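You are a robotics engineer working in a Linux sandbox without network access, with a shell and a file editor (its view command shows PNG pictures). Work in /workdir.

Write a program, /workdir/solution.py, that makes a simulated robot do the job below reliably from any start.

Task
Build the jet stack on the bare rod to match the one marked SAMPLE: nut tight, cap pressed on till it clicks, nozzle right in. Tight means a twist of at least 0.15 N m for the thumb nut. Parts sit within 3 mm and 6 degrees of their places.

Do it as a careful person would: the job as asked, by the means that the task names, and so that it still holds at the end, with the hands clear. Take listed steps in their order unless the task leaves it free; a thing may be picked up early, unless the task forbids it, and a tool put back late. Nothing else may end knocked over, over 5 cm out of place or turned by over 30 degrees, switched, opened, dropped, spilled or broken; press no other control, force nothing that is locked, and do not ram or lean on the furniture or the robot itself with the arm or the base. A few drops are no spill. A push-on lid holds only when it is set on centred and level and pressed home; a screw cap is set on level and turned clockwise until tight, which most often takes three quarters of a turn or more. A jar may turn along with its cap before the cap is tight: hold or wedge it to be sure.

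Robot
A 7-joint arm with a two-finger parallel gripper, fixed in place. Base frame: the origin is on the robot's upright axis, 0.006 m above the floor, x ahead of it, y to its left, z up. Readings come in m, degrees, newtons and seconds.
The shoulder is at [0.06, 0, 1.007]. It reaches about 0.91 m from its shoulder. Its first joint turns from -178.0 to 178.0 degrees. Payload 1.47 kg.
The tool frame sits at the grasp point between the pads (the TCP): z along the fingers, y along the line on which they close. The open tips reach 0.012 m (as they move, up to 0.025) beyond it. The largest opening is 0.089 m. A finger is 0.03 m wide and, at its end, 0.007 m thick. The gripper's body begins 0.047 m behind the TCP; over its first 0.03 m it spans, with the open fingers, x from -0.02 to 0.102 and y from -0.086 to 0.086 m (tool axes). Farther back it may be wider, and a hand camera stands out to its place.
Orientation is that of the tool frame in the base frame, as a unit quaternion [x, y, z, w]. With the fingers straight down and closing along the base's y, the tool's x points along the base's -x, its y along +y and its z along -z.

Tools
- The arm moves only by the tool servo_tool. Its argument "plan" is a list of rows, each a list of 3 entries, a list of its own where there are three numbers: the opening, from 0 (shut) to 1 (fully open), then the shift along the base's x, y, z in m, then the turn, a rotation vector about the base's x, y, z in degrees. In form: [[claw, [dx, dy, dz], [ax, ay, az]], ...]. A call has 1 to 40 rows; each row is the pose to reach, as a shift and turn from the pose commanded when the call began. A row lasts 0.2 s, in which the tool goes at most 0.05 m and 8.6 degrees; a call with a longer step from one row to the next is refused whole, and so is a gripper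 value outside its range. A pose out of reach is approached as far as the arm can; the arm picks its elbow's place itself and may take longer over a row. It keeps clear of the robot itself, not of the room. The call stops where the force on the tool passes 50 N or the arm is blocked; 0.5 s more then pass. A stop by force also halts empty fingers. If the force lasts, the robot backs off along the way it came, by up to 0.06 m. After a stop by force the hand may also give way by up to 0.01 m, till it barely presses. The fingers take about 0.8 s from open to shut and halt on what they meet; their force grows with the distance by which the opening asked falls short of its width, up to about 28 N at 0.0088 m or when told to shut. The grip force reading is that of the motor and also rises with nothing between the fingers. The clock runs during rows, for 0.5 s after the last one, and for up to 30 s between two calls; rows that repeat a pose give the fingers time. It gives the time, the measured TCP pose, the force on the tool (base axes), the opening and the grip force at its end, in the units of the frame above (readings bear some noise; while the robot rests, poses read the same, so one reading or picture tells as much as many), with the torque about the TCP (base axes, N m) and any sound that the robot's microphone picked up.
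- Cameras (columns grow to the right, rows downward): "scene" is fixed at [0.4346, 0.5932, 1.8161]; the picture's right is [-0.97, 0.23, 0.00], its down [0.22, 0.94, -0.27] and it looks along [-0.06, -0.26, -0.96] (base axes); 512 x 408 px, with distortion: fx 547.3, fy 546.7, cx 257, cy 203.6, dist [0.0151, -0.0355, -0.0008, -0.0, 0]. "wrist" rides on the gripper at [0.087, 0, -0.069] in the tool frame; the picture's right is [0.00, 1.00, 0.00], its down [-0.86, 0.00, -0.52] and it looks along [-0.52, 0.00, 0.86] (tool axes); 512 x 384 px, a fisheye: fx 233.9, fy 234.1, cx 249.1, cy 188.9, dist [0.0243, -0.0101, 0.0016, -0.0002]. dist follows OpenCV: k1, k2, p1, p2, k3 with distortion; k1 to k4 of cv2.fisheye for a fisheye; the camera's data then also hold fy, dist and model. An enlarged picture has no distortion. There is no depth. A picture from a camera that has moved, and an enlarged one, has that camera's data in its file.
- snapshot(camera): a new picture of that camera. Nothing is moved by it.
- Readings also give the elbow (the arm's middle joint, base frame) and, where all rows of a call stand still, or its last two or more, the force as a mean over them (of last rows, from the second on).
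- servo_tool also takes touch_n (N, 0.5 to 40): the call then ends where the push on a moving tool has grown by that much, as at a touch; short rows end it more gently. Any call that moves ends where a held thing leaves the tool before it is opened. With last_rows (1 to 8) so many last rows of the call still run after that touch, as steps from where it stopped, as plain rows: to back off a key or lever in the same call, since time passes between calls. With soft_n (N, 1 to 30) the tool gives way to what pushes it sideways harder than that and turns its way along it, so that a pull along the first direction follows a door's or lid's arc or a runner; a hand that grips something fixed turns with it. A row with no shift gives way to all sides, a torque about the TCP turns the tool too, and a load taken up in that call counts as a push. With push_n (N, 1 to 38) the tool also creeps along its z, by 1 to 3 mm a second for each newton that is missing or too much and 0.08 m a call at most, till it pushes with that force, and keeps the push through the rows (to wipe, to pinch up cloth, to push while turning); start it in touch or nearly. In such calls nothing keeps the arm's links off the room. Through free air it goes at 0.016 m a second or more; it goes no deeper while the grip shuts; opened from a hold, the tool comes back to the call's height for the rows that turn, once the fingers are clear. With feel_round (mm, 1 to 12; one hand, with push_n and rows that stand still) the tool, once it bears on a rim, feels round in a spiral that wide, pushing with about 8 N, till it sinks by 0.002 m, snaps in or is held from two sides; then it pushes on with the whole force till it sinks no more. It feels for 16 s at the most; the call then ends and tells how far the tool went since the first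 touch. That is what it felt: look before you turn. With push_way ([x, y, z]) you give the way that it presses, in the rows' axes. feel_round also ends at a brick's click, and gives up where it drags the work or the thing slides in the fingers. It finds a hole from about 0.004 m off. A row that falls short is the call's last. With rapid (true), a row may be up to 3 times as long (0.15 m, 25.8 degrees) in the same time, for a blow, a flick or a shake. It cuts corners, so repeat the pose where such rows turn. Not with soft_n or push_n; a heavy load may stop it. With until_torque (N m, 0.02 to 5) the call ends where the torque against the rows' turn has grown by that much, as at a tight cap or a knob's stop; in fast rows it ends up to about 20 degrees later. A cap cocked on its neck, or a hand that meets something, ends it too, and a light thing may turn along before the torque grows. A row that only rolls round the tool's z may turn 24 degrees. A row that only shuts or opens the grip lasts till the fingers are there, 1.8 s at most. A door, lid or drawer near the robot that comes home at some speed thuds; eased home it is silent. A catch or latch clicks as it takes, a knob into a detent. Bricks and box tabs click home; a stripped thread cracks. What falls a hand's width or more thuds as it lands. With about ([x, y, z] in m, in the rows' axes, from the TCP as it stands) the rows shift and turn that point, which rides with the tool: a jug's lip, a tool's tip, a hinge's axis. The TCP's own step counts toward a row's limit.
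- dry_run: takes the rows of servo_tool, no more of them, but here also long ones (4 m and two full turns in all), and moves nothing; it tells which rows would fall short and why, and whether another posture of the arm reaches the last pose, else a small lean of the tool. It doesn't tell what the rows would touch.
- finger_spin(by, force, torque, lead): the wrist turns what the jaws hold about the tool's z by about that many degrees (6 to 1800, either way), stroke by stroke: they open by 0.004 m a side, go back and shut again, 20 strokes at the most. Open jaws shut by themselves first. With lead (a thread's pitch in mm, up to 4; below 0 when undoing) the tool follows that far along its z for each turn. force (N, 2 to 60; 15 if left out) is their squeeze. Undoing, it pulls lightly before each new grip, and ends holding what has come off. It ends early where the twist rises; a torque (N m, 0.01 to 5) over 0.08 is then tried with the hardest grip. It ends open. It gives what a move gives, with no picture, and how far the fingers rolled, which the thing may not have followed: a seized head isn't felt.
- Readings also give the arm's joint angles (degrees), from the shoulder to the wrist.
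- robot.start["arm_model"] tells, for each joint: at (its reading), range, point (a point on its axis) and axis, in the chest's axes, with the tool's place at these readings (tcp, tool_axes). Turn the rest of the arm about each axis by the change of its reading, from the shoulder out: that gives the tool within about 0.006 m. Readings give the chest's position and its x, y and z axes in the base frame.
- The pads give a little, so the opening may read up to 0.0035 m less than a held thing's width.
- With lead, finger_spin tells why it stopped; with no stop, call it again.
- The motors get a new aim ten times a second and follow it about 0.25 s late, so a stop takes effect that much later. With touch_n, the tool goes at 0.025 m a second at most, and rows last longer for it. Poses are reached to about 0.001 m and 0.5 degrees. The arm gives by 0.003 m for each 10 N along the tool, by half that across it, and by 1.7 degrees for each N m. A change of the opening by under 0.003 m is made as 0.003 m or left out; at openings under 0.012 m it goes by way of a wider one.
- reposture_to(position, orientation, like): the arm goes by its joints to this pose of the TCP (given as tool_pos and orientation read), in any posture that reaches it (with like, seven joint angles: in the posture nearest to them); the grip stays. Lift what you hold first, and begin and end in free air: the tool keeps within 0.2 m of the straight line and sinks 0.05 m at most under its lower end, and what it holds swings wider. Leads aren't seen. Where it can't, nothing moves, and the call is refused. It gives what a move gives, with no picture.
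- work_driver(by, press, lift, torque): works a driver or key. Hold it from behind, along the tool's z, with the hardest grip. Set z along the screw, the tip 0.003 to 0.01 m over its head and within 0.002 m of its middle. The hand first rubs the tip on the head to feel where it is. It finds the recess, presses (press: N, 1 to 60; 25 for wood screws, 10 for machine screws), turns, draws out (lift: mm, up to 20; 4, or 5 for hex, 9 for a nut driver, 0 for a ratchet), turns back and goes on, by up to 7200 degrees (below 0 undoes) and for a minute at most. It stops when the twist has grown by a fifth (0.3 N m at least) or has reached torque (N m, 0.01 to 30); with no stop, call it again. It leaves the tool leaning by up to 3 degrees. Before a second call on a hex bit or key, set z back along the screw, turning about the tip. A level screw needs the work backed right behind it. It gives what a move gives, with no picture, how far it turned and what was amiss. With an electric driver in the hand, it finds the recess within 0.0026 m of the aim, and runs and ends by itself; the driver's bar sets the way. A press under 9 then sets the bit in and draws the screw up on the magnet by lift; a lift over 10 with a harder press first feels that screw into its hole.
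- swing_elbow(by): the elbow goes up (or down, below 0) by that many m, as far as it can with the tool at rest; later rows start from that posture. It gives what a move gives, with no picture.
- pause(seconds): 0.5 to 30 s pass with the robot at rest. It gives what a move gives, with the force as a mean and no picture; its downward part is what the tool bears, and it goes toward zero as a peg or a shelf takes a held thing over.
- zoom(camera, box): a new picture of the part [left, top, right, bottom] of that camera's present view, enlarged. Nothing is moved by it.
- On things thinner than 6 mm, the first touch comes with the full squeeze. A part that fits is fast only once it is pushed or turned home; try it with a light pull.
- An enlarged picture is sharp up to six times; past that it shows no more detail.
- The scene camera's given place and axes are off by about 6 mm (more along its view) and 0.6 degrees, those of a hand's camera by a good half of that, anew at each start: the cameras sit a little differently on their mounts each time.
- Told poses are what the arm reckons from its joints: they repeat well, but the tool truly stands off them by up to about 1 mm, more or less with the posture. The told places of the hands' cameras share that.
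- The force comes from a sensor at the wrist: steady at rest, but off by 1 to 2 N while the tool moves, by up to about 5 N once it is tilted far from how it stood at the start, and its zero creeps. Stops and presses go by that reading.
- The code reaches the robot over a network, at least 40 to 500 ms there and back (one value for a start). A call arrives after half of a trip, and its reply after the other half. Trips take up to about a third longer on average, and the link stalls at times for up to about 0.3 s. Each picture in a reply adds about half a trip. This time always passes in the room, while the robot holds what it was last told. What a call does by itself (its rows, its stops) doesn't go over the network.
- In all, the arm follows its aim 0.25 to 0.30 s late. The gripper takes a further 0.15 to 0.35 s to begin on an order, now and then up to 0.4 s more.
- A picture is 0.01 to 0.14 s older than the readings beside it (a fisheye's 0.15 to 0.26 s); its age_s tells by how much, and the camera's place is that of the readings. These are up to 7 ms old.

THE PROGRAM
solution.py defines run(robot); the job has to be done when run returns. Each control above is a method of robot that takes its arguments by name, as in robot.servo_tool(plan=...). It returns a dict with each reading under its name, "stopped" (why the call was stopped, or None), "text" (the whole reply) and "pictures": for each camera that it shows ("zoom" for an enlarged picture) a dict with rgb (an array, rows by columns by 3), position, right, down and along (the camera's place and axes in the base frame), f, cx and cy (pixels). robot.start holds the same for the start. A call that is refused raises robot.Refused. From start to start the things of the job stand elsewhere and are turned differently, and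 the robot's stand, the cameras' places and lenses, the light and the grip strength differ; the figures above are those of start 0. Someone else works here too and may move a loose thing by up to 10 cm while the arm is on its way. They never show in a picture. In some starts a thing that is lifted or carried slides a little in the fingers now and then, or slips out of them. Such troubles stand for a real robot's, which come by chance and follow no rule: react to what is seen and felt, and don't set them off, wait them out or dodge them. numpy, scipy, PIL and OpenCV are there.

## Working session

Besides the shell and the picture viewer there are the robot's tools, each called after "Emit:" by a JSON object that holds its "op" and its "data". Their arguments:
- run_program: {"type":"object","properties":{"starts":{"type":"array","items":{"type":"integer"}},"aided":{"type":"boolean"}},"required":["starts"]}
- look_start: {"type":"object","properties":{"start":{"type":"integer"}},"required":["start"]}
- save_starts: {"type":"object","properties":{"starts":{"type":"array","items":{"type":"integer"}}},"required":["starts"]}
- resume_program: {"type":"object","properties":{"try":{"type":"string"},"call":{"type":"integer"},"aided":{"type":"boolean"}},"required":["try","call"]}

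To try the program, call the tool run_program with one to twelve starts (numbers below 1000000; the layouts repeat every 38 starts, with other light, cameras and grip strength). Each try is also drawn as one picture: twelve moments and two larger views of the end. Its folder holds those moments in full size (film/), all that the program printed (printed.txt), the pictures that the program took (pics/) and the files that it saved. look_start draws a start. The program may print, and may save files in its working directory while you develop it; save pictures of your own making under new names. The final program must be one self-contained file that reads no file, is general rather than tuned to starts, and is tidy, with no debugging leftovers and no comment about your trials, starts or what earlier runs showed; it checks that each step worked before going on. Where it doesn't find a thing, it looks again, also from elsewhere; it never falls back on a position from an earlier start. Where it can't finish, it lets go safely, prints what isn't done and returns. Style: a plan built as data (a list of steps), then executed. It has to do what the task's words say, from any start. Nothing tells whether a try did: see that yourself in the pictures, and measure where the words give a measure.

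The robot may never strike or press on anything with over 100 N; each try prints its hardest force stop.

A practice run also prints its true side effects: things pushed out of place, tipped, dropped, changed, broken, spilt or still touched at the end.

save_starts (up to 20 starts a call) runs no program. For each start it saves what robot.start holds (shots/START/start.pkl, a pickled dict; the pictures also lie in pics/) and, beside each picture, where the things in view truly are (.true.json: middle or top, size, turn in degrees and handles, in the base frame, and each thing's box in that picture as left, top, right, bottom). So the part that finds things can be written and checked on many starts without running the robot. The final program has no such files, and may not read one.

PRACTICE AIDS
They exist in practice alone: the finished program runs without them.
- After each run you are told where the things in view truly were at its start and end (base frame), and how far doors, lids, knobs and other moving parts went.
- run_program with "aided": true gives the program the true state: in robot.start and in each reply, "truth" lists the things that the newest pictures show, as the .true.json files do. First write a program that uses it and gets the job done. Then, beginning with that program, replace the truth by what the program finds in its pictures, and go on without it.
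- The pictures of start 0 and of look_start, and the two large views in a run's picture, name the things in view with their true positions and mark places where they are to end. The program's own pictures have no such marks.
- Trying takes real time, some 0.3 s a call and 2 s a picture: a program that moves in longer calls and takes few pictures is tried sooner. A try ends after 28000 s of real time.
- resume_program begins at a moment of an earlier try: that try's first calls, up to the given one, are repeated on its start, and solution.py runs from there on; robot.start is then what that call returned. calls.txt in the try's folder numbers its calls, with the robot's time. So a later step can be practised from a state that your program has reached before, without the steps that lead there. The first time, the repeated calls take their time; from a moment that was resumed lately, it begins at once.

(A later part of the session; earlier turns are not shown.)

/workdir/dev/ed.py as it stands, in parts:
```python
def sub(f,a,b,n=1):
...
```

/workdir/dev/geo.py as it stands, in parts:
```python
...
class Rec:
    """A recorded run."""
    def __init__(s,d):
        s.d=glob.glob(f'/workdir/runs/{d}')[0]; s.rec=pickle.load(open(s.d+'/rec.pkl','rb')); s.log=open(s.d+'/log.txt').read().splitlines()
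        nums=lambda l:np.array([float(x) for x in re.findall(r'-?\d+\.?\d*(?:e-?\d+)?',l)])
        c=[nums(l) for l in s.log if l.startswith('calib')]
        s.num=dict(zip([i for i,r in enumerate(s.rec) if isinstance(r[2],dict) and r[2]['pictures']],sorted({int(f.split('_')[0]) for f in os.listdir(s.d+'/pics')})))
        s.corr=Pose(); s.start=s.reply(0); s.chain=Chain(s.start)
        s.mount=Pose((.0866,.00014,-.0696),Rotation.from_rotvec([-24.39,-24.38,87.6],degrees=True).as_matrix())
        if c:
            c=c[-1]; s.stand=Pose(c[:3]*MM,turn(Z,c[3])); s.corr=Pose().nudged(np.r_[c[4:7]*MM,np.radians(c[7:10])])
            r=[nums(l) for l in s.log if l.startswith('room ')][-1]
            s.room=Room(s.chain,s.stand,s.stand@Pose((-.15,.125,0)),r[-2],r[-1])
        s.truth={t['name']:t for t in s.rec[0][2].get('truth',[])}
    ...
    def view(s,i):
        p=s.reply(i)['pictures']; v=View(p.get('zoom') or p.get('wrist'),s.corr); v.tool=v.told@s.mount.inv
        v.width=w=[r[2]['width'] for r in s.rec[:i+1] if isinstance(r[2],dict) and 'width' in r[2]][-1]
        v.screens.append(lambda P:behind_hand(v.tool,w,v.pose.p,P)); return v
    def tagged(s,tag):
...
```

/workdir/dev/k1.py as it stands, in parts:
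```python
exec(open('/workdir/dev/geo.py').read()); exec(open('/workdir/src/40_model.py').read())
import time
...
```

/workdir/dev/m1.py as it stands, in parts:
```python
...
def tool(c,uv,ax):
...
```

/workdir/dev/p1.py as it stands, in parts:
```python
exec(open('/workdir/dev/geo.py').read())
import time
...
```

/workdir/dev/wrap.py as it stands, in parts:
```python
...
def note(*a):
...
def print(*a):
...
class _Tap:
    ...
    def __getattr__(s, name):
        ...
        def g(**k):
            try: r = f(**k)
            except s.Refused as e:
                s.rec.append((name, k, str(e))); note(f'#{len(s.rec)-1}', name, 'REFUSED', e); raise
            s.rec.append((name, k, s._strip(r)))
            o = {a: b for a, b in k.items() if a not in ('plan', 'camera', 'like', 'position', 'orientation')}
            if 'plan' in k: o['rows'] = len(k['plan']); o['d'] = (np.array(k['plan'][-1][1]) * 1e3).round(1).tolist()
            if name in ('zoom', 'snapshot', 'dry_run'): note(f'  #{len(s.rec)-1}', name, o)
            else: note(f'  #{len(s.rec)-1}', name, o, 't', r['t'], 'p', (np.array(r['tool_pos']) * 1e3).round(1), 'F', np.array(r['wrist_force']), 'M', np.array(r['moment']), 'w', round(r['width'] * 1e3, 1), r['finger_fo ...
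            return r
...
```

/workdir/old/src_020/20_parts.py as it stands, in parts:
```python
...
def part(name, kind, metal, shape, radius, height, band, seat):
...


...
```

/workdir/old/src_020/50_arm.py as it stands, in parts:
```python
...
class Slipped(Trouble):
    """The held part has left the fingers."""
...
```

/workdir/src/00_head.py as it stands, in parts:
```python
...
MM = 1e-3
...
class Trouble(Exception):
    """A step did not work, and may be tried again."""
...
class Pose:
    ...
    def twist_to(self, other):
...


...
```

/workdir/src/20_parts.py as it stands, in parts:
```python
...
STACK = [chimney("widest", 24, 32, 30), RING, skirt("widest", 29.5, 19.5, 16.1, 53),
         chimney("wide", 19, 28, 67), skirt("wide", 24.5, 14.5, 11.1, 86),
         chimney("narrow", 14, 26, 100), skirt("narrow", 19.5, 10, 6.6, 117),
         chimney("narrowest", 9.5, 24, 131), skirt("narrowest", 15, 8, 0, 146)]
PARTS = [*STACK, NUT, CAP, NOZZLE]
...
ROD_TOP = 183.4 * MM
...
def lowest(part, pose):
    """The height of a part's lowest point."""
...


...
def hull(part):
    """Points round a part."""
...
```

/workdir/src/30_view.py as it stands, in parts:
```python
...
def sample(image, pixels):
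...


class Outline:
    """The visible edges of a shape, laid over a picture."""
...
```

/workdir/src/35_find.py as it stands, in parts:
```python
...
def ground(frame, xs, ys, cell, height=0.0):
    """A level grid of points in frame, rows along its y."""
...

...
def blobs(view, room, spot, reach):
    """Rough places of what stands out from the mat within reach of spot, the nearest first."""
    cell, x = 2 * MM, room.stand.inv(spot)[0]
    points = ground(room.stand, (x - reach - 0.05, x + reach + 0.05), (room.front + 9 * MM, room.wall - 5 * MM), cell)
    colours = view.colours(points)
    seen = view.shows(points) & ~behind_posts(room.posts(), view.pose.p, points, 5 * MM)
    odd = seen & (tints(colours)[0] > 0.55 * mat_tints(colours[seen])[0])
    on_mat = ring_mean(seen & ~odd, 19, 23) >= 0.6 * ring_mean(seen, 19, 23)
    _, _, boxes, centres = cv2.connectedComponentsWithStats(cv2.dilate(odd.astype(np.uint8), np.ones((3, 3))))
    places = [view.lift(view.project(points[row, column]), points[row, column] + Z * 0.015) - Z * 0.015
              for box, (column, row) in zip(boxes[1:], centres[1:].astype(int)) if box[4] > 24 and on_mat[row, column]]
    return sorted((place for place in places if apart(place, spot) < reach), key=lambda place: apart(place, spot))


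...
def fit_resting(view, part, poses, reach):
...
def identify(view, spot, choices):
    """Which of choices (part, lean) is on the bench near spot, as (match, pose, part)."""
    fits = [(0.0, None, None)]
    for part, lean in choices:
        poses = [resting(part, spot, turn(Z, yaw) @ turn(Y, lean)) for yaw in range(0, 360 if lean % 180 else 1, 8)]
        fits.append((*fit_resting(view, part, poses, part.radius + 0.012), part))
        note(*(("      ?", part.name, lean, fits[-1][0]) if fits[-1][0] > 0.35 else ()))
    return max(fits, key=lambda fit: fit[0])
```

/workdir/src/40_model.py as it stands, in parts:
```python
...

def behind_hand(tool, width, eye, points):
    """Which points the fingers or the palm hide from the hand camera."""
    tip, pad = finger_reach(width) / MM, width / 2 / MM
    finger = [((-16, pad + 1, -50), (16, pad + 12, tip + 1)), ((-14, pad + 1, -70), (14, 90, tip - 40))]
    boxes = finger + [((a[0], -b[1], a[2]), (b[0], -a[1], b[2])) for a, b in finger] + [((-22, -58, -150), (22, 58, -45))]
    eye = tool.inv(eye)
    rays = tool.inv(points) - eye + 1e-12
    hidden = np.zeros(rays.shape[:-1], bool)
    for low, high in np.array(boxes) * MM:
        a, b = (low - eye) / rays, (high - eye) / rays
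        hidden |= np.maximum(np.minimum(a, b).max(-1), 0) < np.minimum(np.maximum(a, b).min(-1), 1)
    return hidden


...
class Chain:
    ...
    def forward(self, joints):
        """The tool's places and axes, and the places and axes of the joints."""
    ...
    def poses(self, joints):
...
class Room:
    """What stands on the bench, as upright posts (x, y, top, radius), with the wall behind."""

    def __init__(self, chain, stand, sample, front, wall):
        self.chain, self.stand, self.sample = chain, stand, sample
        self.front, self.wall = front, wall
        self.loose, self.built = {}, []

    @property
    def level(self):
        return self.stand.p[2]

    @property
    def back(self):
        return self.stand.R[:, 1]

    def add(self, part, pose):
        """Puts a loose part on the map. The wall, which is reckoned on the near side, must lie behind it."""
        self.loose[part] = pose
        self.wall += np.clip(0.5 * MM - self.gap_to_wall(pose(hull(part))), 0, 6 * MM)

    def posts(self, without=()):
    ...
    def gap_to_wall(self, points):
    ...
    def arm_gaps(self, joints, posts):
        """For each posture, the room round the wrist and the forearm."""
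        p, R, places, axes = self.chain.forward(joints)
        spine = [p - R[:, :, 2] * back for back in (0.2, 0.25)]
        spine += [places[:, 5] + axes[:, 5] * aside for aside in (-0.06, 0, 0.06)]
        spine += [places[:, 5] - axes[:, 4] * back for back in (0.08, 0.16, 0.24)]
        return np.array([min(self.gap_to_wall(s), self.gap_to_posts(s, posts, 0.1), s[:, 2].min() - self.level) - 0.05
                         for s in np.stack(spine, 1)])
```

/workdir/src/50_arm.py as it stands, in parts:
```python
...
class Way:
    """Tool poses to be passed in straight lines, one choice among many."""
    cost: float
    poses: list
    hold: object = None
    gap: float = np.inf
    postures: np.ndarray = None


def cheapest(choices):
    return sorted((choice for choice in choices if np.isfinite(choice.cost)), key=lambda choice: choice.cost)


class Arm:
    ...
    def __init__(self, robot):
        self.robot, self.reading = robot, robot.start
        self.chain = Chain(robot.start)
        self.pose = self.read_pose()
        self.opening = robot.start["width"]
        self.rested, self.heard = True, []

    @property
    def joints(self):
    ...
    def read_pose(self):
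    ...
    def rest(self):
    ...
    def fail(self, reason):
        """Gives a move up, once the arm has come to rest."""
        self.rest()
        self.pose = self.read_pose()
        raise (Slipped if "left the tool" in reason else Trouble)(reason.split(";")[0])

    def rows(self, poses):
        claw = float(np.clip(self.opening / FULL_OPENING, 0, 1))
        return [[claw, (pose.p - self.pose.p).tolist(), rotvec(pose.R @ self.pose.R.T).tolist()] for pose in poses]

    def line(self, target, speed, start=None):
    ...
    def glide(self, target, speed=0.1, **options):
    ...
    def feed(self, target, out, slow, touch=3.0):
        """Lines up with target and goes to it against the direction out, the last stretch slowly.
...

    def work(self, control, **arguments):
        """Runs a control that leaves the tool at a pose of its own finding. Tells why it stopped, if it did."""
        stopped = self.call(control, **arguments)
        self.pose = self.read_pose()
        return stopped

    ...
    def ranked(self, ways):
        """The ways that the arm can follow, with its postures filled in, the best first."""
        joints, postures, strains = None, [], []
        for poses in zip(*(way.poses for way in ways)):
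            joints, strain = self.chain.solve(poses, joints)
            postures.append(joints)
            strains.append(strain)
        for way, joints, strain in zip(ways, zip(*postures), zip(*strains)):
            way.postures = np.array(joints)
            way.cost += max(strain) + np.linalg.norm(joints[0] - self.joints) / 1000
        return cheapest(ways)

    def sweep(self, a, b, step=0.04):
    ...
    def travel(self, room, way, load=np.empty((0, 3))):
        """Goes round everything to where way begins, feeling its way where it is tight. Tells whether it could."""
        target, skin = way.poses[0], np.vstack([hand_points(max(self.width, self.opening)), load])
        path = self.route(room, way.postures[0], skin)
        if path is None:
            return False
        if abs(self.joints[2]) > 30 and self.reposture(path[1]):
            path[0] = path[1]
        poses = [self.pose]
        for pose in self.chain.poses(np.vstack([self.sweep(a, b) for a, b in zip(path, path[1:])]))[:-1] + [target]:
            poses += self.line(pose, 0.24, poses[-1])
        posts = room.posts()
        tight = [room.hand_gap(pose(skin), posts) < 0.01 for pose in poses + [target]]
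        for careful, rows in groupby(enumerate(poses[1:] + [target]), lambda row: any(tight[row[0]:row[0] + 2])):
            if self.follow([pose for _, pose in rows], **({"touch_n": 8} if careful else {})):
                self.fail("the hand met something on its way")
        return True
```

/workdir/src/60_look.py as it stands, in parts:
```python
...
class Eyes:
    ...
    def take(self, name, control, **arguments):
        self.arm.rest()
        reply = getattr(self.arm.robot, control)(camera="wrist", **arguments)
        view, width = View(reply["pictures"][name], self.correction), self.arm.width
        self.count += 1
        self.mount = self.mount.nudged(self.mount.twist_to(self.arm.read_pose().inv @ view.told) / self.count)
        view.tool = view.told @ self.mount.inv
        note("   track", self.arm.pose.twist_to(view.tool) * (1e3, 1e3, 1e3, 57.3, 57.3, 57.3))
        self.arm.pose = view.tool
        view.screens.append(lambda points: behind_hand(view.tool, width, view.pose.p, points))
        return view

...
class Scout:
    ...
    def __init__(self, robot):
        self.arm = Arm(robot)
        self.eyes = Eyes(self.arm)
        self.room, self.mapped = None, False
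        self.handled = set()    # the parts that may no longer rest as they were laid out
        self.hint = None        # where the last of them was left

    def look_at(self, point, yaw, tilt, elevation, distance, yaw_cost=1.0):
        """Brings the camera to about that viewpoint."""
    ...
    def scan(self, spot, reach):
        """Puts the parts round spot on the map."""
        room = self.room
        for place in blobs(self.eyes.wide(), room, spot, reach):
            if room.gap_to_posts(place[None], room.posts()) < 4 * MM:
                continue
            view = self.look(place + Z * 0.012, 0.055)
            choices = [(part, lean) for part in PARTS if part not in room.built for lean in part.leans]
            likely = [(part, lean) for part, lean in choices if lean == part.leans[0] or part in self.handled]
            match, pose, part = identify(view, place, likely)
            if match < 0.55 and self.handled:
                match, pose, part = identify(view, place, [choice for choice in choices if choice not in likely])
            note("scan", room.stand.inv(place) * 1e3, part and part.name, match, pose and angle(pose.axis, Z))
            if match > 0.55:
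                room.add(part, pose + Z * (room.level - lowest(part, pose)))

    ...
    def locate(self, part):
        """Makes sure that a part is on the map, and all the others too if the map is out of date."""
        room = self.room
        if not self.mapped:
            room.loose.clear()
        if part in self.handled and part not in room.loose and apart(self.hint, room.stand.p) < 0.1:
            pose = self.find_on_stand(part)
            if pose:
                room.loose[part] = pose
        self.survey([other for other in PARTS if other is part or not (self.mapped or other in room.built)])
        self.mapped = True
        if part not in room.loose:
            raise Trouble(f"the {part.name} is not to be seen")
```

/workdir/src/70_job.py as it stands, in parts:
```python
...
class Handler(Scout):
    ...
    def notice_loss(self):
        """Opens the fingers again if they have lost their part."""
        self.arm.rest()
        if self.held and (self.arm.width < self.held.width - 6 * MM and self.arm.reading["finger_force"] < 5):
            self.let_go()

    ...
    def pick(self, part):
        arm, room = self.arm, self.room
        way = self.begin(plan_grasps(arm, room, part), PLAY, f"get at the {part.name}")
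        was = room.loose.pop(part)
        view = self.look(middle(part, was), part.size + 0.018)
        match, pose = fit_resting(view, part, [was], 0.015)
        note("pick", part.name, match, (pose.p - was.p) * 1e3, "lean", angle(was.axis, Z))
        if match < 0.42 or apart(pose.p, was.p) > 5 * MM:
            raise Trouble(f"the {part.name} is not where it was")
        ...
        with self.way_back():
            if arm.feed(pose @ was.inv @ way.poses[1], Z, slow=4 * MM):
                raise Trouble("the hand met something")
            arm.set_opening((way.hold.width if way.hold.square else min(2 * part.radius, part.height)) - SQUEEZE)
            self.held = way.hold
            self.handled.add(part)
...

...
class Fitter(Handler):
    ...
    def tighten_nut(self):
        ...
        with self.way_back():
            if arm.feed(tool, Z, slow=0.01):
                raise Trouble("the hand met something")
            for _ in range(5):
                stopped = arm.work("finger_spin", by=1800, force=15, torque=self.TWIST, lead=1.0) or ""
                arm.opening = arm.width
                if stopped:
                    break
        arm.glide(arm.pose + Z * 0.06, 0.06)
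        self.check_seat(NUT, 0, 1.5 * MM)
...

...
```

View /workdir/view/a.png

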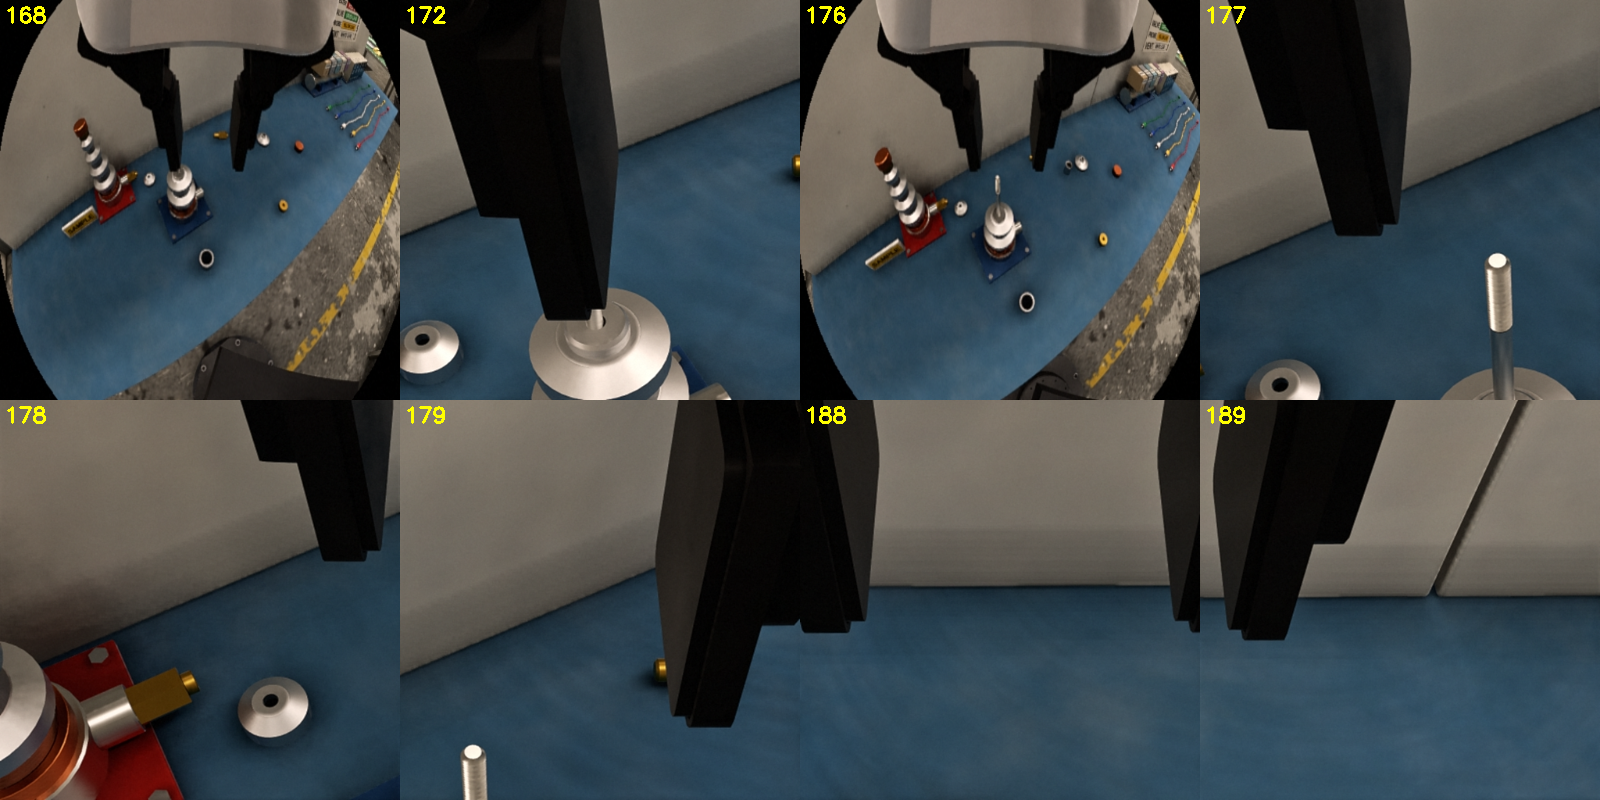

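```bash
cd /workdir && cat > /tmp/a.py <<'E'
exec(open('/workdir/dev/geo.py').read())
r=Rec('027_start21'); room=r.room; room.built=STACK[:4]
for i in range(160,171):
    d=r.rec[i][2]
    if 'joint angles' not in d: continue
    J=np.array(d['joint angles']); p,R,pl,ax=[a[0] for a in r.chain.forward(J)]
    print(i,J,'gap',room.arm_gaps(J,room.posts())*1e3, d['text'][-160:].replace('\n',' | '))
    for nm,q in (('rod',room.stand(Z*ROD_TOP)),('sample',room.sample(Z*.19))):
        F=np.c_[ax[4],ax[5],np.cross(ax[4],ax[5])]
        print('    ',nm,'in link5 (along fore, hinge, third) from j6',(q-pl[5])@F*1e3,' tool',(q-p)@R*1e3)
print([( (pl[k]-pl[5])@F*1e3).round() for k in range(7)], [((pl[k]-p)@R*1e3).round() for k in range(3,7)])
print([ (i,list(r.rec[i][2]['pictures'])) for i in range(160,171)])
E
python /tmp/a.py; ls runs/027_start21/film
```

```text
160 [ 15.7  33.6  -9.1 101.5 -30.9  31.  -91.8] gap [45.39] 1] | joints allow a turn about the tool's z of: [320.0, -90.0] | chest position: [-0.0, -0.0, 1.007] | chest axes: [[1.0, 0.0, 0.0], [0.0, 1.0, 0.0], [0.0, 0.0, 1.0]]
     rod in link5 (along fore, hinge, third) from j6 [106.49  56.52 -32.63]  tool [  58.01  -47.27 -138.65]
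     sample in link5 (along fore, hinge, third) from j6 [219.71  64.11 126.4 ]  tool [  59.46  147.5  -123.52]
161 [  15.    37.4   -7.6   98.   -35.3   30.1 -101.7] gap [37.29] 8] | joints allow a turn about the tool's z of: [340.0, -80.0] | chest position: [-0.0, -0.0, 1.007] | chest axes: [[1.0, 0.0, 0.0], [0.0, 1.0, 0.0], [0.0, 0.0, 1.0]]
     rod in link5 (along fore, hinge, third) from j6 [ 86.97  50.29 -30.92]  tool [  61.21  -47.66 -155.99]
     sample in link5 (along fore, hinge, third) from j6 [200.79  43.01 127.69]  tool [  14.66  141.14 -137.06]
162 [  15.    37.3   -7.6   98.1  -35.3   30.1 -101.7] gap [37.37] 7.6, 98.1, -35.3, 30.1, -101.7] | elbow: [0.273, 0.05, 1.2079] | chest position: [-0.0, -0.0, 1.007] | chest axes: [[1.0, 0.0, 0.0], [0.0, 1.0, 0.0], [0.0, 0.0, 1.0]]
     rod in link5 (along fore, hinge, third) from j6 [ 87.48  50.35 -30.9 ]  tool [  61.22  -47.38 -155.56]
     sample in link5 (along fore, hinge, third) from j6 [201.31  43.1  127.71]  tool [  14.69  141.42 -136.63]
164 [  15.4   37.3   -7.8   98.1  -35.6   30.5 -101.4] gap [36.98] 9] | joints allow a turn about the tool's z of: [340.0, -80.0] | chest position: [-0.0, -0.0, 1.007] | chest axes: [[1.0, 0.0, 0.0], [0.0, 1.0, 0.0], [0.0, 0.0, 1.0]]
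     rod in link5 (along fore, hinge, third) from j6 [ 87.7   48.92 -31.96]  tool [  59.6   -48.14 -154.96]
     sample in link5 (along fore, hinge, third) from j6 [201.72  40.04 126.43]  tool [  12.46  140.61 -137.1 ]
165 [ 16.2  42.8  -9.4  96.8 -37.8  26.1 -97.6] gap [10.67] 0] | the wrist leant on something, up to 16 N | chest position: [-0.0004, -0.0, 1.007] | chest axes: [[1.0, 0.0, 0.0004], [0.0, 1.0, 0.0001], [-0.0004, -0.0001, 1.0]]
     rod in link5 (along fore, hinge, third) from j6 [56.69 32.28 -4.44]  tool [  39.25  -50.24 -193.88]
     sample in link5 (along fore, hinge, third) from j6 [159.18  10.97 160.52]  tool [  -7.45  138.46 -174.41]
166 [ 16.2  42.8  -9.4  96.8 -37.8  26.1 -97.6] gap [10.67] 1, 1.187] | the wrist leant on something, up to 14 N | chest position: [-0.0004, -0.0, 1.007] | chest axes: [[1.0, 0.0, 0.0004], [0.0, 1.0, 0.0], [-0.0004, 0.0, 1.0]]
     rod in link5 (along fore, hinge, third) from j6 [56.69 32.28 -4.44]  tool [  39.25  -50.24 -193.88]
     sample in link5 (along fore, hinge, third) from j6 [159.18  10.97 160.52]  tool [  -7.45  138.46 -174.41]
167 [  14.4   37.6   -7.    98.4  -35.8   30.1 -101.6] gap [32.17]  of: [340.0, -80.0] | the wrist leant on something, up to 14 N | chest position: [-0.0, -0.0, 1.007] | chest axes: [[1.0, 0.0, 0.0], [0.0, 1.0, 0.0], [0.0, 0.0, 1.0]]
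     rod in link5 (along fore, hinge, third) from j6 [ 85.48  48.17 -26.36]  tool [  58.41  -45.06 -159.57]
     sample in link5 (along fore, hinge, third) from j6 [198.05  39.36 133.07]  tool [  10.67  143.58 -142.13]
168 [  14.5   37.6   -7.    98.4  -35.8   30.1 -101.5] gap [32.22] 0, 98.4, -35.8, 30.1, -101.5] | elbow: [0.2748, 0.0492, 1.207] | chest position: [-0.0, -0.0, 1.007] | chest axes: [[1.0, 0.0, 0.0], [0.0, 1.0, 0.0], [0.0, 0.0, 1.0]]
     rod in link5 (along fore, hinge, third) from j6 [ 85.55  47.43 -26.93]  tool [  57.69  -45.76 -159.22]
     sample in link5 (along fore, hinge, third) from j6 [198.24  38.32 132.39]  tool [   9.99  142.88 -141.63]
169 [  13.4   34.4   -5.4   98.9  -33.5   34.4 -104.2] gap [50.] 2] | joints allow a turn about the tool's z of: [330.0, -80.0] | chest position: [-0.0, -0.0, 1.007] | chest axes: [[1.0, 0.0, 0.0], [0.0, 1.0, 0.0], [0.0, 0.0, 1.0]]
     rod in link5 (along fore, hinge, third) from j6 [102.83  56.21 -47.04]  tool [  68.38  -41.14 -135.31]
     sample in link5 (along fore, hinge, third) from j6 [222.79  57.37 107.16]  tool [  21.65  148.18 -123.46]
170 [  13.4   34.4   -5.4   98.9  -33.5   34.5 -104.2] gap [50.] .4, 98.9, -33.5, 34.5, -104.2] | elbow: [0.264, 0.044, 1.2192] | chest position: [-0.0, -0.0, 1.007] | chest axes: [[1.0, 0.0, 0.0], [0.0, 1.0, 0.0], [0.0, 0.0, 1.0]]
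     rod in link5 (along fore, hinge, third) from j6 [102.83  56.21 -47.04]  tool [  68.33  -40.95 -135.35]
     sample in link5 (along fore, hinge, third) from j6 [222.79  57.37 107.16]  tool [  21.59  148.39 -123.83]
[array([-349.,  207., -313.]), array([-349.,  207., -313.]), array([-394.,   47.,  -71.]), array([-343.,   43.,  -65.]), array([0., 0., 0.]), array([0., 0., 0.]), array([123.,  -0.,   8.])] [array([ 121., -303., -492.]), array([  19.,  -74., -247.]), array([  19.,  -74., -247.]), array([  -0.,    0., -150.])]
[(160, []), (161, []), (162, []), (163, ['zoom']), (164, []), (165, []), (166, []), (167, []), (168, []), (169, []), (170, [])]
00_0s.png
01_25s.png
02_64s.png
03_88s.png
04_137s.png
05_175s.png
06_253s.png
07_315s.png
08_443s.png
09_549s.png
10_808s.png
11_867s.png
```

```bash
cd /workdir && cp -r src old/src_027 && cat dev/ed.py dev/wrap.py dev/p1.py dev/mc.py
```

```text
def sub(f,a,b,n=1):
    f='/workdir/'+f; s=open(f).read(); assert s.count(a)>=1,(f,a); open(f,'w').write(s.replace(a,b) if n==0 else s.replace(a,b,n))


# ---- development wrapper
import pickle as _pickle, time as _time, traceback as _tb
np.set_printoptions(precision=2, suppress=True, linewidth=200)
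_LOG = []
_STATE = {}
def note(*a):
    if not a or (len(a) == 1 and isinstance(a[0], str) and not a[0]): return
    _LOG.append(' '.join(str(round(float(x), 4) if isinstance(x, (float, np.floating)) else x) for x in a))
_print = print
def print(*a):
    note('PRINT', *a); _print(*a)
class _Tap:
    def __init__(s, r):
        s._r = r; s.start = r.start; s.Refused = r.Refused; s.rec = [('start', {}, s._strip(r.start))]; s.truth = r.start.get('truth')
    def _strip(s, d):
        d = dict(d); d['pictures'] = {k: {a: b for a, b in v.items() if a != 'rgb'} for k, v in (d.get('pictures') or {}).items()}; return d
    def __getattr__(s, name):
        f = getattr(s._r, name)
        def g(**k):
            try: r = f(**k)
            except s.Refused as e:
                s.rec.append((name, k, str(e))); note(f'#{len(s.rec)-1}', name, 'REFUSED', e); raise
            s.rec.append((name, k, s._strip(r)))
            o = {a: b for a, b in k.items() if a not in ('plan', 'camera', 'like', 'position', 'orientation')}
            if 'plan' in k: o['rows'] = len(k['plan']); o['d'] = (np.array(k['plan'][-1][1]) * 1e3).round(1).tolist()
            if name in ('zoom', 'snapshot', 'dry_run'): note(f'  #{len(s.rec)-1}', name, o)
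            else: note(f'  #{len(s.rec)-1}', name, o, 't', r['t'], 'p', (np.array(r['tool_pos']) * 1e3).round(1), 'F', np.array(r['wrist_force']), 'M', np.array(r['moment']), 'w', round(r['width'] * 1e3, 1), r['finger_force'], 'J', np.round(r['joint angles']).astype(int), {a: b for a, b in r.items() if a not in _KNOWN and not a.startswith('stopped') and a != 'mean force'} or '', ('STOP ' + r['stopped'].split('; the commanded')[0].replace('the force on the tool changed by as much as was asked','TOUCH')[:200]) if r['stopped'] else '')
            return r
        return g
_KNOWN = ('stopped', 'text', 't', 'tool_pos', 'orientation', 'wrist_force', 'moment', 'width', 'finger_force', 'joint angles', 'elbow', 'chest position', 'chest axes', 'pictures', 'arm_model', 'truth', "joints allow a turn about the tool's z of")
def mark(f, tag):
    r = f.room; P = lambda p: p and (p.p, p.R)
    if not r: return ''
    call = len(f.arm.robot.rec) - 1 + (_RESUME['call'] if _RESUME else 0); step = None
    if not isinstance(tag, str): step = PLAN.index(tag) + _OFFSET[0]; note('STEP', tag.aim); tag = str(call)
    _STATE[tag] = dict(call=call, step=step, stand=P(r.stand), sample=P(r.sample), front=r.front, wall=r.wall, loose={p.name: P(v) for p, v in r.loose.items()}, built=[p.name for p in r.built],
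        corr=P(f.eyes.correction), mount=P(f.eyes.mount), held=f.held and (f.held.part.name, P(f.held.pose), f.held.width), opening=f.arm.opening, pose=P(f.arm.pose), start=f.arm.robot.rec[0][2] if not _RESUME else _RESUME['start'],
        mapped=f.mapped, handled=[p.name for p in f.handled], hint=f.hint, heard=list(f.arm.heard))
    note('MARK', tag, call); return ''
_OFFSET = [0]
def restore(robot):
    d = _RESUME; N = {p.name: p for p in PARTS}; P = lambda p: p and Pose(*p)
    robot.start = dict(d['start'], **{k: v for k, v in robot.start.items() if k not in ('pictures', 'arm_model')}); robot.start['pictures']['wrist']['rgb'] = np.zeros((384, 512, 3))
    f = _Fitter(robot); del robot.start['pictures']['wrist']['rgb']; f.room = r = Room(f.arm.chain, P(d['stand']), P(d['sample']), d['front'], d['wall'])
    f.arm.call('pause', seconds=0.5)
    r.loose = {N[k]: P(v) for k, v in d['loose'].items()}; r.built = [N[k] for k in d['built']]
    f.eyes.correction, f.eyes.mount, f.eyes.count = P(d['corr']), P(d['mount']), 30
    f.held, f.arm.opening, f.arm.pose = d['held'] and Hold(N[d['held'][0]], P(d['held'][1]), d['held'][2], 0, True, 0), d['opening'], P(d['pose'])
    f.mapped, f.handled, f.hint, f.arm.heard = d.get('mapped', True), {N[k] for k in d.get('handled', ())}, d.get('hint'), d.get('heard', [])
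    note("calib", r.stand.p * 1e3, heading(r.stand.R[:, 0]), f.eyes.correction.p * 1e3, rotvec(f.eyes.correction.R), 0); note("room ", r.front, r.wall)
    return f
_Fitter = Fitter
if _RESUME and _RESUME.get('step') is not None:
    Fitter = restore; _OFFSET[0] = _RESUME['step']; del PLAN[:_RESUME['step']]
_run = run
def run(robot):
    tap = _Tap(robot); t0 = _time.process_time()
    try: _run(tap)
    except Exception: print(_tb.format_exc()[-500:])
    finally:
        note('cpu', _time.process_time() - t0)
        open('log.txt', 'w').write('\n'.join(_LOG) + '\n'); _pickle.dump(tap.rec, open('rec.pkl', 'wb')); _pickle.dump(_STATE, open('state.pkl', 'wb'))
exec(open('/workdir/dev/geo.py').read())
import time
for s in (range(int(sys.argv[1]),38,2) if len(sys.argv)==2 else map(int,sys.argv[1:])):
    arm,room=layout(s); o=[]; t0=time.time()
    for p in PARTS:
        if p in room.loose:
            w=plan_grasps(arm,room,p)
            if w:
                c=' '
                if not suits(room,w[0].hold):
                    q=room.loose.pop(p); c='L' if plan_landings(arm,room,w[0].hold) else '!'; room.loose[p]=q
                o.append('%3.0f/%2.0f%s'%(np.degrees(np.arcsin(-w[0].poses[1].R[2,0])),w[0].gap*1e3,c))
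            else:
                o.append('  NONE ')
            del room.loose[p]
        else: o.append('   ?   ')
        room.built.append(p)
    print('%2d'%s,*o,'t%.0f'%(time.time()-t0),flush=True)
exec(open('/workdir/dev/geo.py').read())
import time
rng=np.random.default_rng(int(sys.argv[1])); t0=time.time(); n=0
while time.time()-t0<float(sys.argv[2]):
    s=rng.integers(38); k=rng.integers(12); p=PARTS[k]; arm,room=layout(s)
    for q in PARTS[:k]: room.loose.pop(q,None); room.built.append(q)
    room.loose.pop(p,None); lean=rng.choice([l for l in p.leans if not(p.kind=='skirt' and l in(142,90))]); yaw=rng.uniform(0,360)
    mode=rng.choice(['wall','stand','any'])
    x,y=(rng.uniform(-.4,.45),rng.uniform(.13,.2)) if mode=='wall' else rng.uniform(-.1,.1,2) if mode=='stand' else (rng.uniform(-.45,.5),rng.uniform(-.2,.17))
    pose=resting(p,room.stand((x,y,0)),room.stand.R@turn(Z,yaw)@turn(Y,lean)); g=room.gap_to_wall(pose(hull(p)))+3*MM
    if g<0: pose=pose+room.back*g
    if room.gap_to_posts(np.vstack([pose(hull(p)),middle(p,pose)]),room.posts())<=0: continue
    room.add(p,pose); n+=1; t1=time.time(); w=plan_grasps(arm,room,p)
    if w and w[0].gap>3e-3: print('ok',mode,flush=True); continue
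    nd=[]
    print('BAD',mode,s,p.name,lean,'yaw %.0f'%(yaw%180),(room.stand.inv(middle(p,pose))[:2]*1e3).round(),'reach %.0f'%(apart(pose.p,arm.chain.shoulder)*1e3),'grasp',w and '%.1f'%(w[0].gap*1e3),'t%.0f'%(time.time()-t1),flush=True)
```

```bash
cd /workdir && cat > /tmp/e.py <<'E'
exec(open('/workdir/dev/ed.py').read())
f='src/40_model.py'
sub(f,'def behind_hand(tool, width, eye, points):','def behind_hand(tool, width, eye, points, margin):')
sub(f,'''    boxes = finger + [((a[0], -b[1], a[2]), (b[0], -a[1], b[2])) for a, b in finger] + [((-22, -58, -150), (22, 58, -45))]
''','''    other_finger = [((a[0], -b[1], a[2]), (b[0], -a[1], b[2])) for a, b in finger]
    palm = [((-22, -58, -150), (22, 58, -45))]
''')
sub(f,'''    for low, high in np.array(boxes) * MM:
        a, b = (low - eye) / rays, (high - eye) / rays''','''    for low, high in np.array(finger + other_finger + palm) * MM:
        a, b = (low - margin - eye) / rays, (high + margin - eye) / rays''')
sub(f,'''        self.front, self.wall = front, wall
        self.loose, self.built = {}, []
''','''        self.front, self.mat_end, self.wall = front, wall, wall
        self.loose, self.built = {}, []
        self.snags = []     # tool poses at which the robot has met something that is not on the map
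''')
sub(f,'''        self.wall += np.clip(0.5 * MM - self.gap_to_wall(pose(hull(part))), 0, 6 * MM)
''','''        self.wall = min(self.wall + max(0.5 * MM - self.gap_to_wall(pose(hull(part))), 0), self.mat_end + 6 * MM)

    def snags_near(self, tool):
        return sum(np.linalg.norm(tool.twist_to(snag) / np.repeat((0.04, 0.6), 3)) < 1 for snag in self.snags)
''')
sub(f,'''        spine += [places[:, 5] + axes[:, 5] * aside for aside in (-0.06, 0, 0.06)]
''','''        hinge = [places[:, 5] + axes[:, 5] * aside for aside in (-0.06, 0, 0.06)]
        spine += hinge + [(point + spine[0]) / 2 for point in hinge]
''')
f='src/60_look.py'
sub(f,'''        view.screens.append(lambda points: behind_hand(view.tool, width, view.pose.p, points))''',
'''        margin = 0 if self.arm.is_gripping else 3 * MM
        view.screens.append(lambda points: behind_hand(view.tool, width, view.pose.p, points, margin))''')
sub(f,'''        self.hint = None        # where the last of them was left
''','''        self.hint = None        # where the last of them was left
        self.matches = {}       # how well each part on the map matched its picture
''')
sub(f,'''            if match > 0.55:
                room.add(part, pose + Z * (room.level - lowest(part, pose)))''','''            if match > 0.55 and (part not in room.loose or match > self.matches[part] - 0.05):
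                room.add(part, pose + Z * (room.level - lowest(part, pose)))
                self.matches[part] = match''')
sub(f,'''                room.loose[part] = pose
''','''                room.loose[part], self.matches[part] = pose, 0.55
''')
f='src/35_find.py'
sub(f,'room.wall - 5 * MM), cell)','room.mat_end - 5 * MM), cell)')
sub(f,'''    points = ground(room.stand, (x - reach - 0.05, x + reach + 0.05), (room.front + 9 * MM, room.mat_end - 5 * MM), cell)''',
'''    points = ground(room.stand, (x - reach - 0.05, x + reach + 0.05),
                    (room.front + 9 * MM, room.mat_end - 5 * MM), cell)''')
sub(f,'''        fits.append((*fit_resting(view, part, poses, part.radius + 0.012), part))
''','''        match, pose = fit_resting(view, part, poses, part.radius + 0.012)
        fits.append((match * min(Outline(view, part.shape, pose).share / 0.7, 1), pose, part))
''')
f='src/50_arm.py'
sub(f,'''    @property
    def force(self):
        return np.array(self.reading["wrist_force"])
''','''    @property
    def is_gripping(self):
        return self.reading["finger_force"] > 5
''')
sub(f,'''            if stopped:
                self.fail(stopped)
            if np.linalg''','''            if stopped or "leant on" in self.reading["text"]:
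                self.fail(stopped or "the arm met something")
            if np.linalg''')
f='src/70_job.py'
sub(f,'''        if self.held and (self.arm.width < self.held.width - 6 * MM and self.arm.reading["finger_force"] < 5):''',
'''        if self.held and self.arm.width < self.held.width - 6 * MM and not self.arm.is_gripping:''')
E
python /tmp/e.py; grep -n "\.force\b" src/*.py; grep -n "met something\|fell short" src/*.py; grep -h "w [0-9.]* [0-9.]* J" runs/027_start25/log.txt | sed 's/.* w \([0-9.]*\) \([0-9.]*\) J.*/\1 \2/' | awk '$2>0.5{print}' | sort -n | uniq -c | sort -k2n | awk '{printf "%s/%s ",$2,$3}' | cut -c1-900
```

```text
src/40_model.py:152:        self.snags = []     # tool poses at which the robot has met something that is not on the map
src/50_arm.py:86:                self.fail(stopped or "the arm met something")
src/50_arm.py:88:                self.fail("the arm fell short")
src/50_arm.py:205:                self.fail("the hand met something on its way")
src/70_job.py:59:                raise Trouble("the hand met something")
src/70_job.py:220:                raise Trouble("the hand met something")
src/70_job.py:263:                raise Trouble("the hand met something")
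0.0/17.3 0.0/17.4 0.0/17.7 0.0/17.9 0.0/18.3 0.0/18.7 0.0/18.8 0.0/18.9 0.0/19.2 0.0/17.1 0.0/17.5 0.0/19.0 0.0/17.6 0.0/18.1 18.4/17.0 18.4/17.7 18.4/18.1 18.4/18.3 18.4/17.6 18.4/17.9 18.9/18.3 18.9/19.8 18.9/19.9 18.9/20.1 18.9/18.9 18.9/19.0 18.9/19.5 18.9/19.3 18.9/19.4 21.6/19.1 21.6/19.3 21.6/19.4 21.6/19.8 21.6/19.9 21.6/20.1 27.5/18.8 27.5/19.0 27.5/19.1 27.5/19.4 27.5/19.8 27.5/20.0 27.5/20.3 27.5/19.2 27.5/19.5 27.5/19.3 28.1/23.1 28.1/23.3 28.1/23.6 28.1/23.7 30.0/23.0 30.0/23.2 30.0/23.3 30.0/23.4 30.0/23.5 30.0/23.9 30.0/24.0 30.0/24.1 30.0/24.2 30.0/23.1 30.0/23.6 30.0/23.8 38.1/23.2 38.1/23.4 38.1/23.6 38.1/23.8 38.1/24.2 38.1/23.7 38.9/19.2 38.9/19.4 38.9/20.0 38.9/19.5 38.9/19.7 38.9/19.8 48.1/22.7 48.1/23.1 48.1/23.4 48.1/23.8 48.1/23.9 48.1/23.2 48.1/23.3 48.9/20.4 48.9/20.5 48.9/20.9 48.9/20.6 48.9/20.7 48.9/20.8 58.9/18.5 58.9/19.9 58.9/20.1 58.9/21.0 58.9/23.0 58.9
```

```bash
cd /workdir && cat > /tmp/e.py <<'E'
exec(open('/workdir/dev/ed.py').read())
f='src/40_model.py'
sub(f,'''        self.snags = []     # tool poses at which the robot has met something that is not on the map
''','')
sub(f,'''
    def snags_near(self, tool):
        return sum(np.linalg.norm(tool.twist_to(snag) / np.repeat((0.04, 0.6), 3)) < 1 for snag in self.snags)
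''','')
f='src/50_arm.py'
sub(f,'''    postures: np.ndarray = None
''','''    postures: np.ndarray = None

    def is_like(self, other):
        twist = self.poses[0].twist_to(other.poses[0])
        return np.linalg.norm(twist[:3]) < 0.03 and np.linalg.norm(twist[3:]) < 0.5
''')
sub(f,'''        self.rested, self.heard = True, []
''','''        self.rested, self.heard = True, []
        self.way, self.blocked_ways = None, []
''')
sub(f,'''        """Gives a move up, once the arm has come to rest."""
        self.rest()
        self.pose = self.read_pose()
        raise (Slipped if "left the tool" in reason else Trouble)(reason.split(";")[0])
''','''        """Gives a move up, once the arm has come to rest."""
        self.rest()
        self.pose = self.read_pose()
        if "left the tool" in reason:
            raise Slipped("it slipped out of the fingers")
        if self.way:
            self.blocked_ways.append(self.way)
        raise Trouble(reason.split(";")[0])
''')
sub(f,'''    def work(self, control''','''    def lower(self, target, slow):
        """Brings the open fingers down round a part. If they touch just short of target, they stay a little higher."""
        if self.feed(target, Z, slow):
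            if self.pose.p[2] - target.p[2] > 1.5 * MM:
                self.fail("the hand met something")
            self.glide(self.pose + Z * 0.7 * MM)

    def work(self, control''')
sub(f,'''            way.cost += max(strain) + np.linalg.norm(joints[0] - self.joints) / 1000
''','''            way.cost += max(strain) + np.linalg.norm(joints[0] - self.joints) / 1000
            way.cost += 5 * sum(map(way.is_like, self.blocked_ways))
''')
sub(f,'''        if path is None:
            return False
''','''        if path is None:
            return False
        self.way = way
''')
f='src/70_job.py'
sub(f,'''            if arm.feed(pose @ was.inv @ way.poses[1], Z, slow=4 * MM):
                raise Trouble("the hand met something")
''','''            arm.lower(pose @ was.inv @ way.poses[1], slow=4 * MM)
''')
sub(f,'''            if arm.feed(tool, Z, slow=0.01):
                raise Trouble("the hand met something")
''','''            arm.lower(tool, slow=0.01)
''')
sub(f,'''                raise Trouble("the hand met something")
''','''                arm.fail("the hand met something")
''')
sub('dev/geo.py','behind_hand(v.tool,w,v.pose.p,P)','behind_hand(v.tool,w,v.pose.p,P,0)')
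sub('dev/wrap.py',"    note(\"calib\", r.stand.p","    f.matches = {p: .7 for p in PARTS}\n    note(\"calib\", r.stand.p")
E
python /tmp/e.py; export OMP_NUM_THREADS=1; (python dev/p1.py 0 > /tmp/p0.txt & python dev/p1.py 1 > /tmp/p1.txt; wait); sort -n /tmp/p0.txt /tmp/p1.txt | grep -e NONE -e '!' -e '/ [0-4]' ; python dev/build.py
```

```text
 6  33/33   39/13   39/13   23/27   33/26   29/29    0/33   20/ 2    0/40    8/40   20/40    8/31  t30
12  33/33   39/13   39/13   39/18   33/26   29/27    0/40   20/29   20/ 2    0/40    0/40    8/12  t12
1840 lines
```

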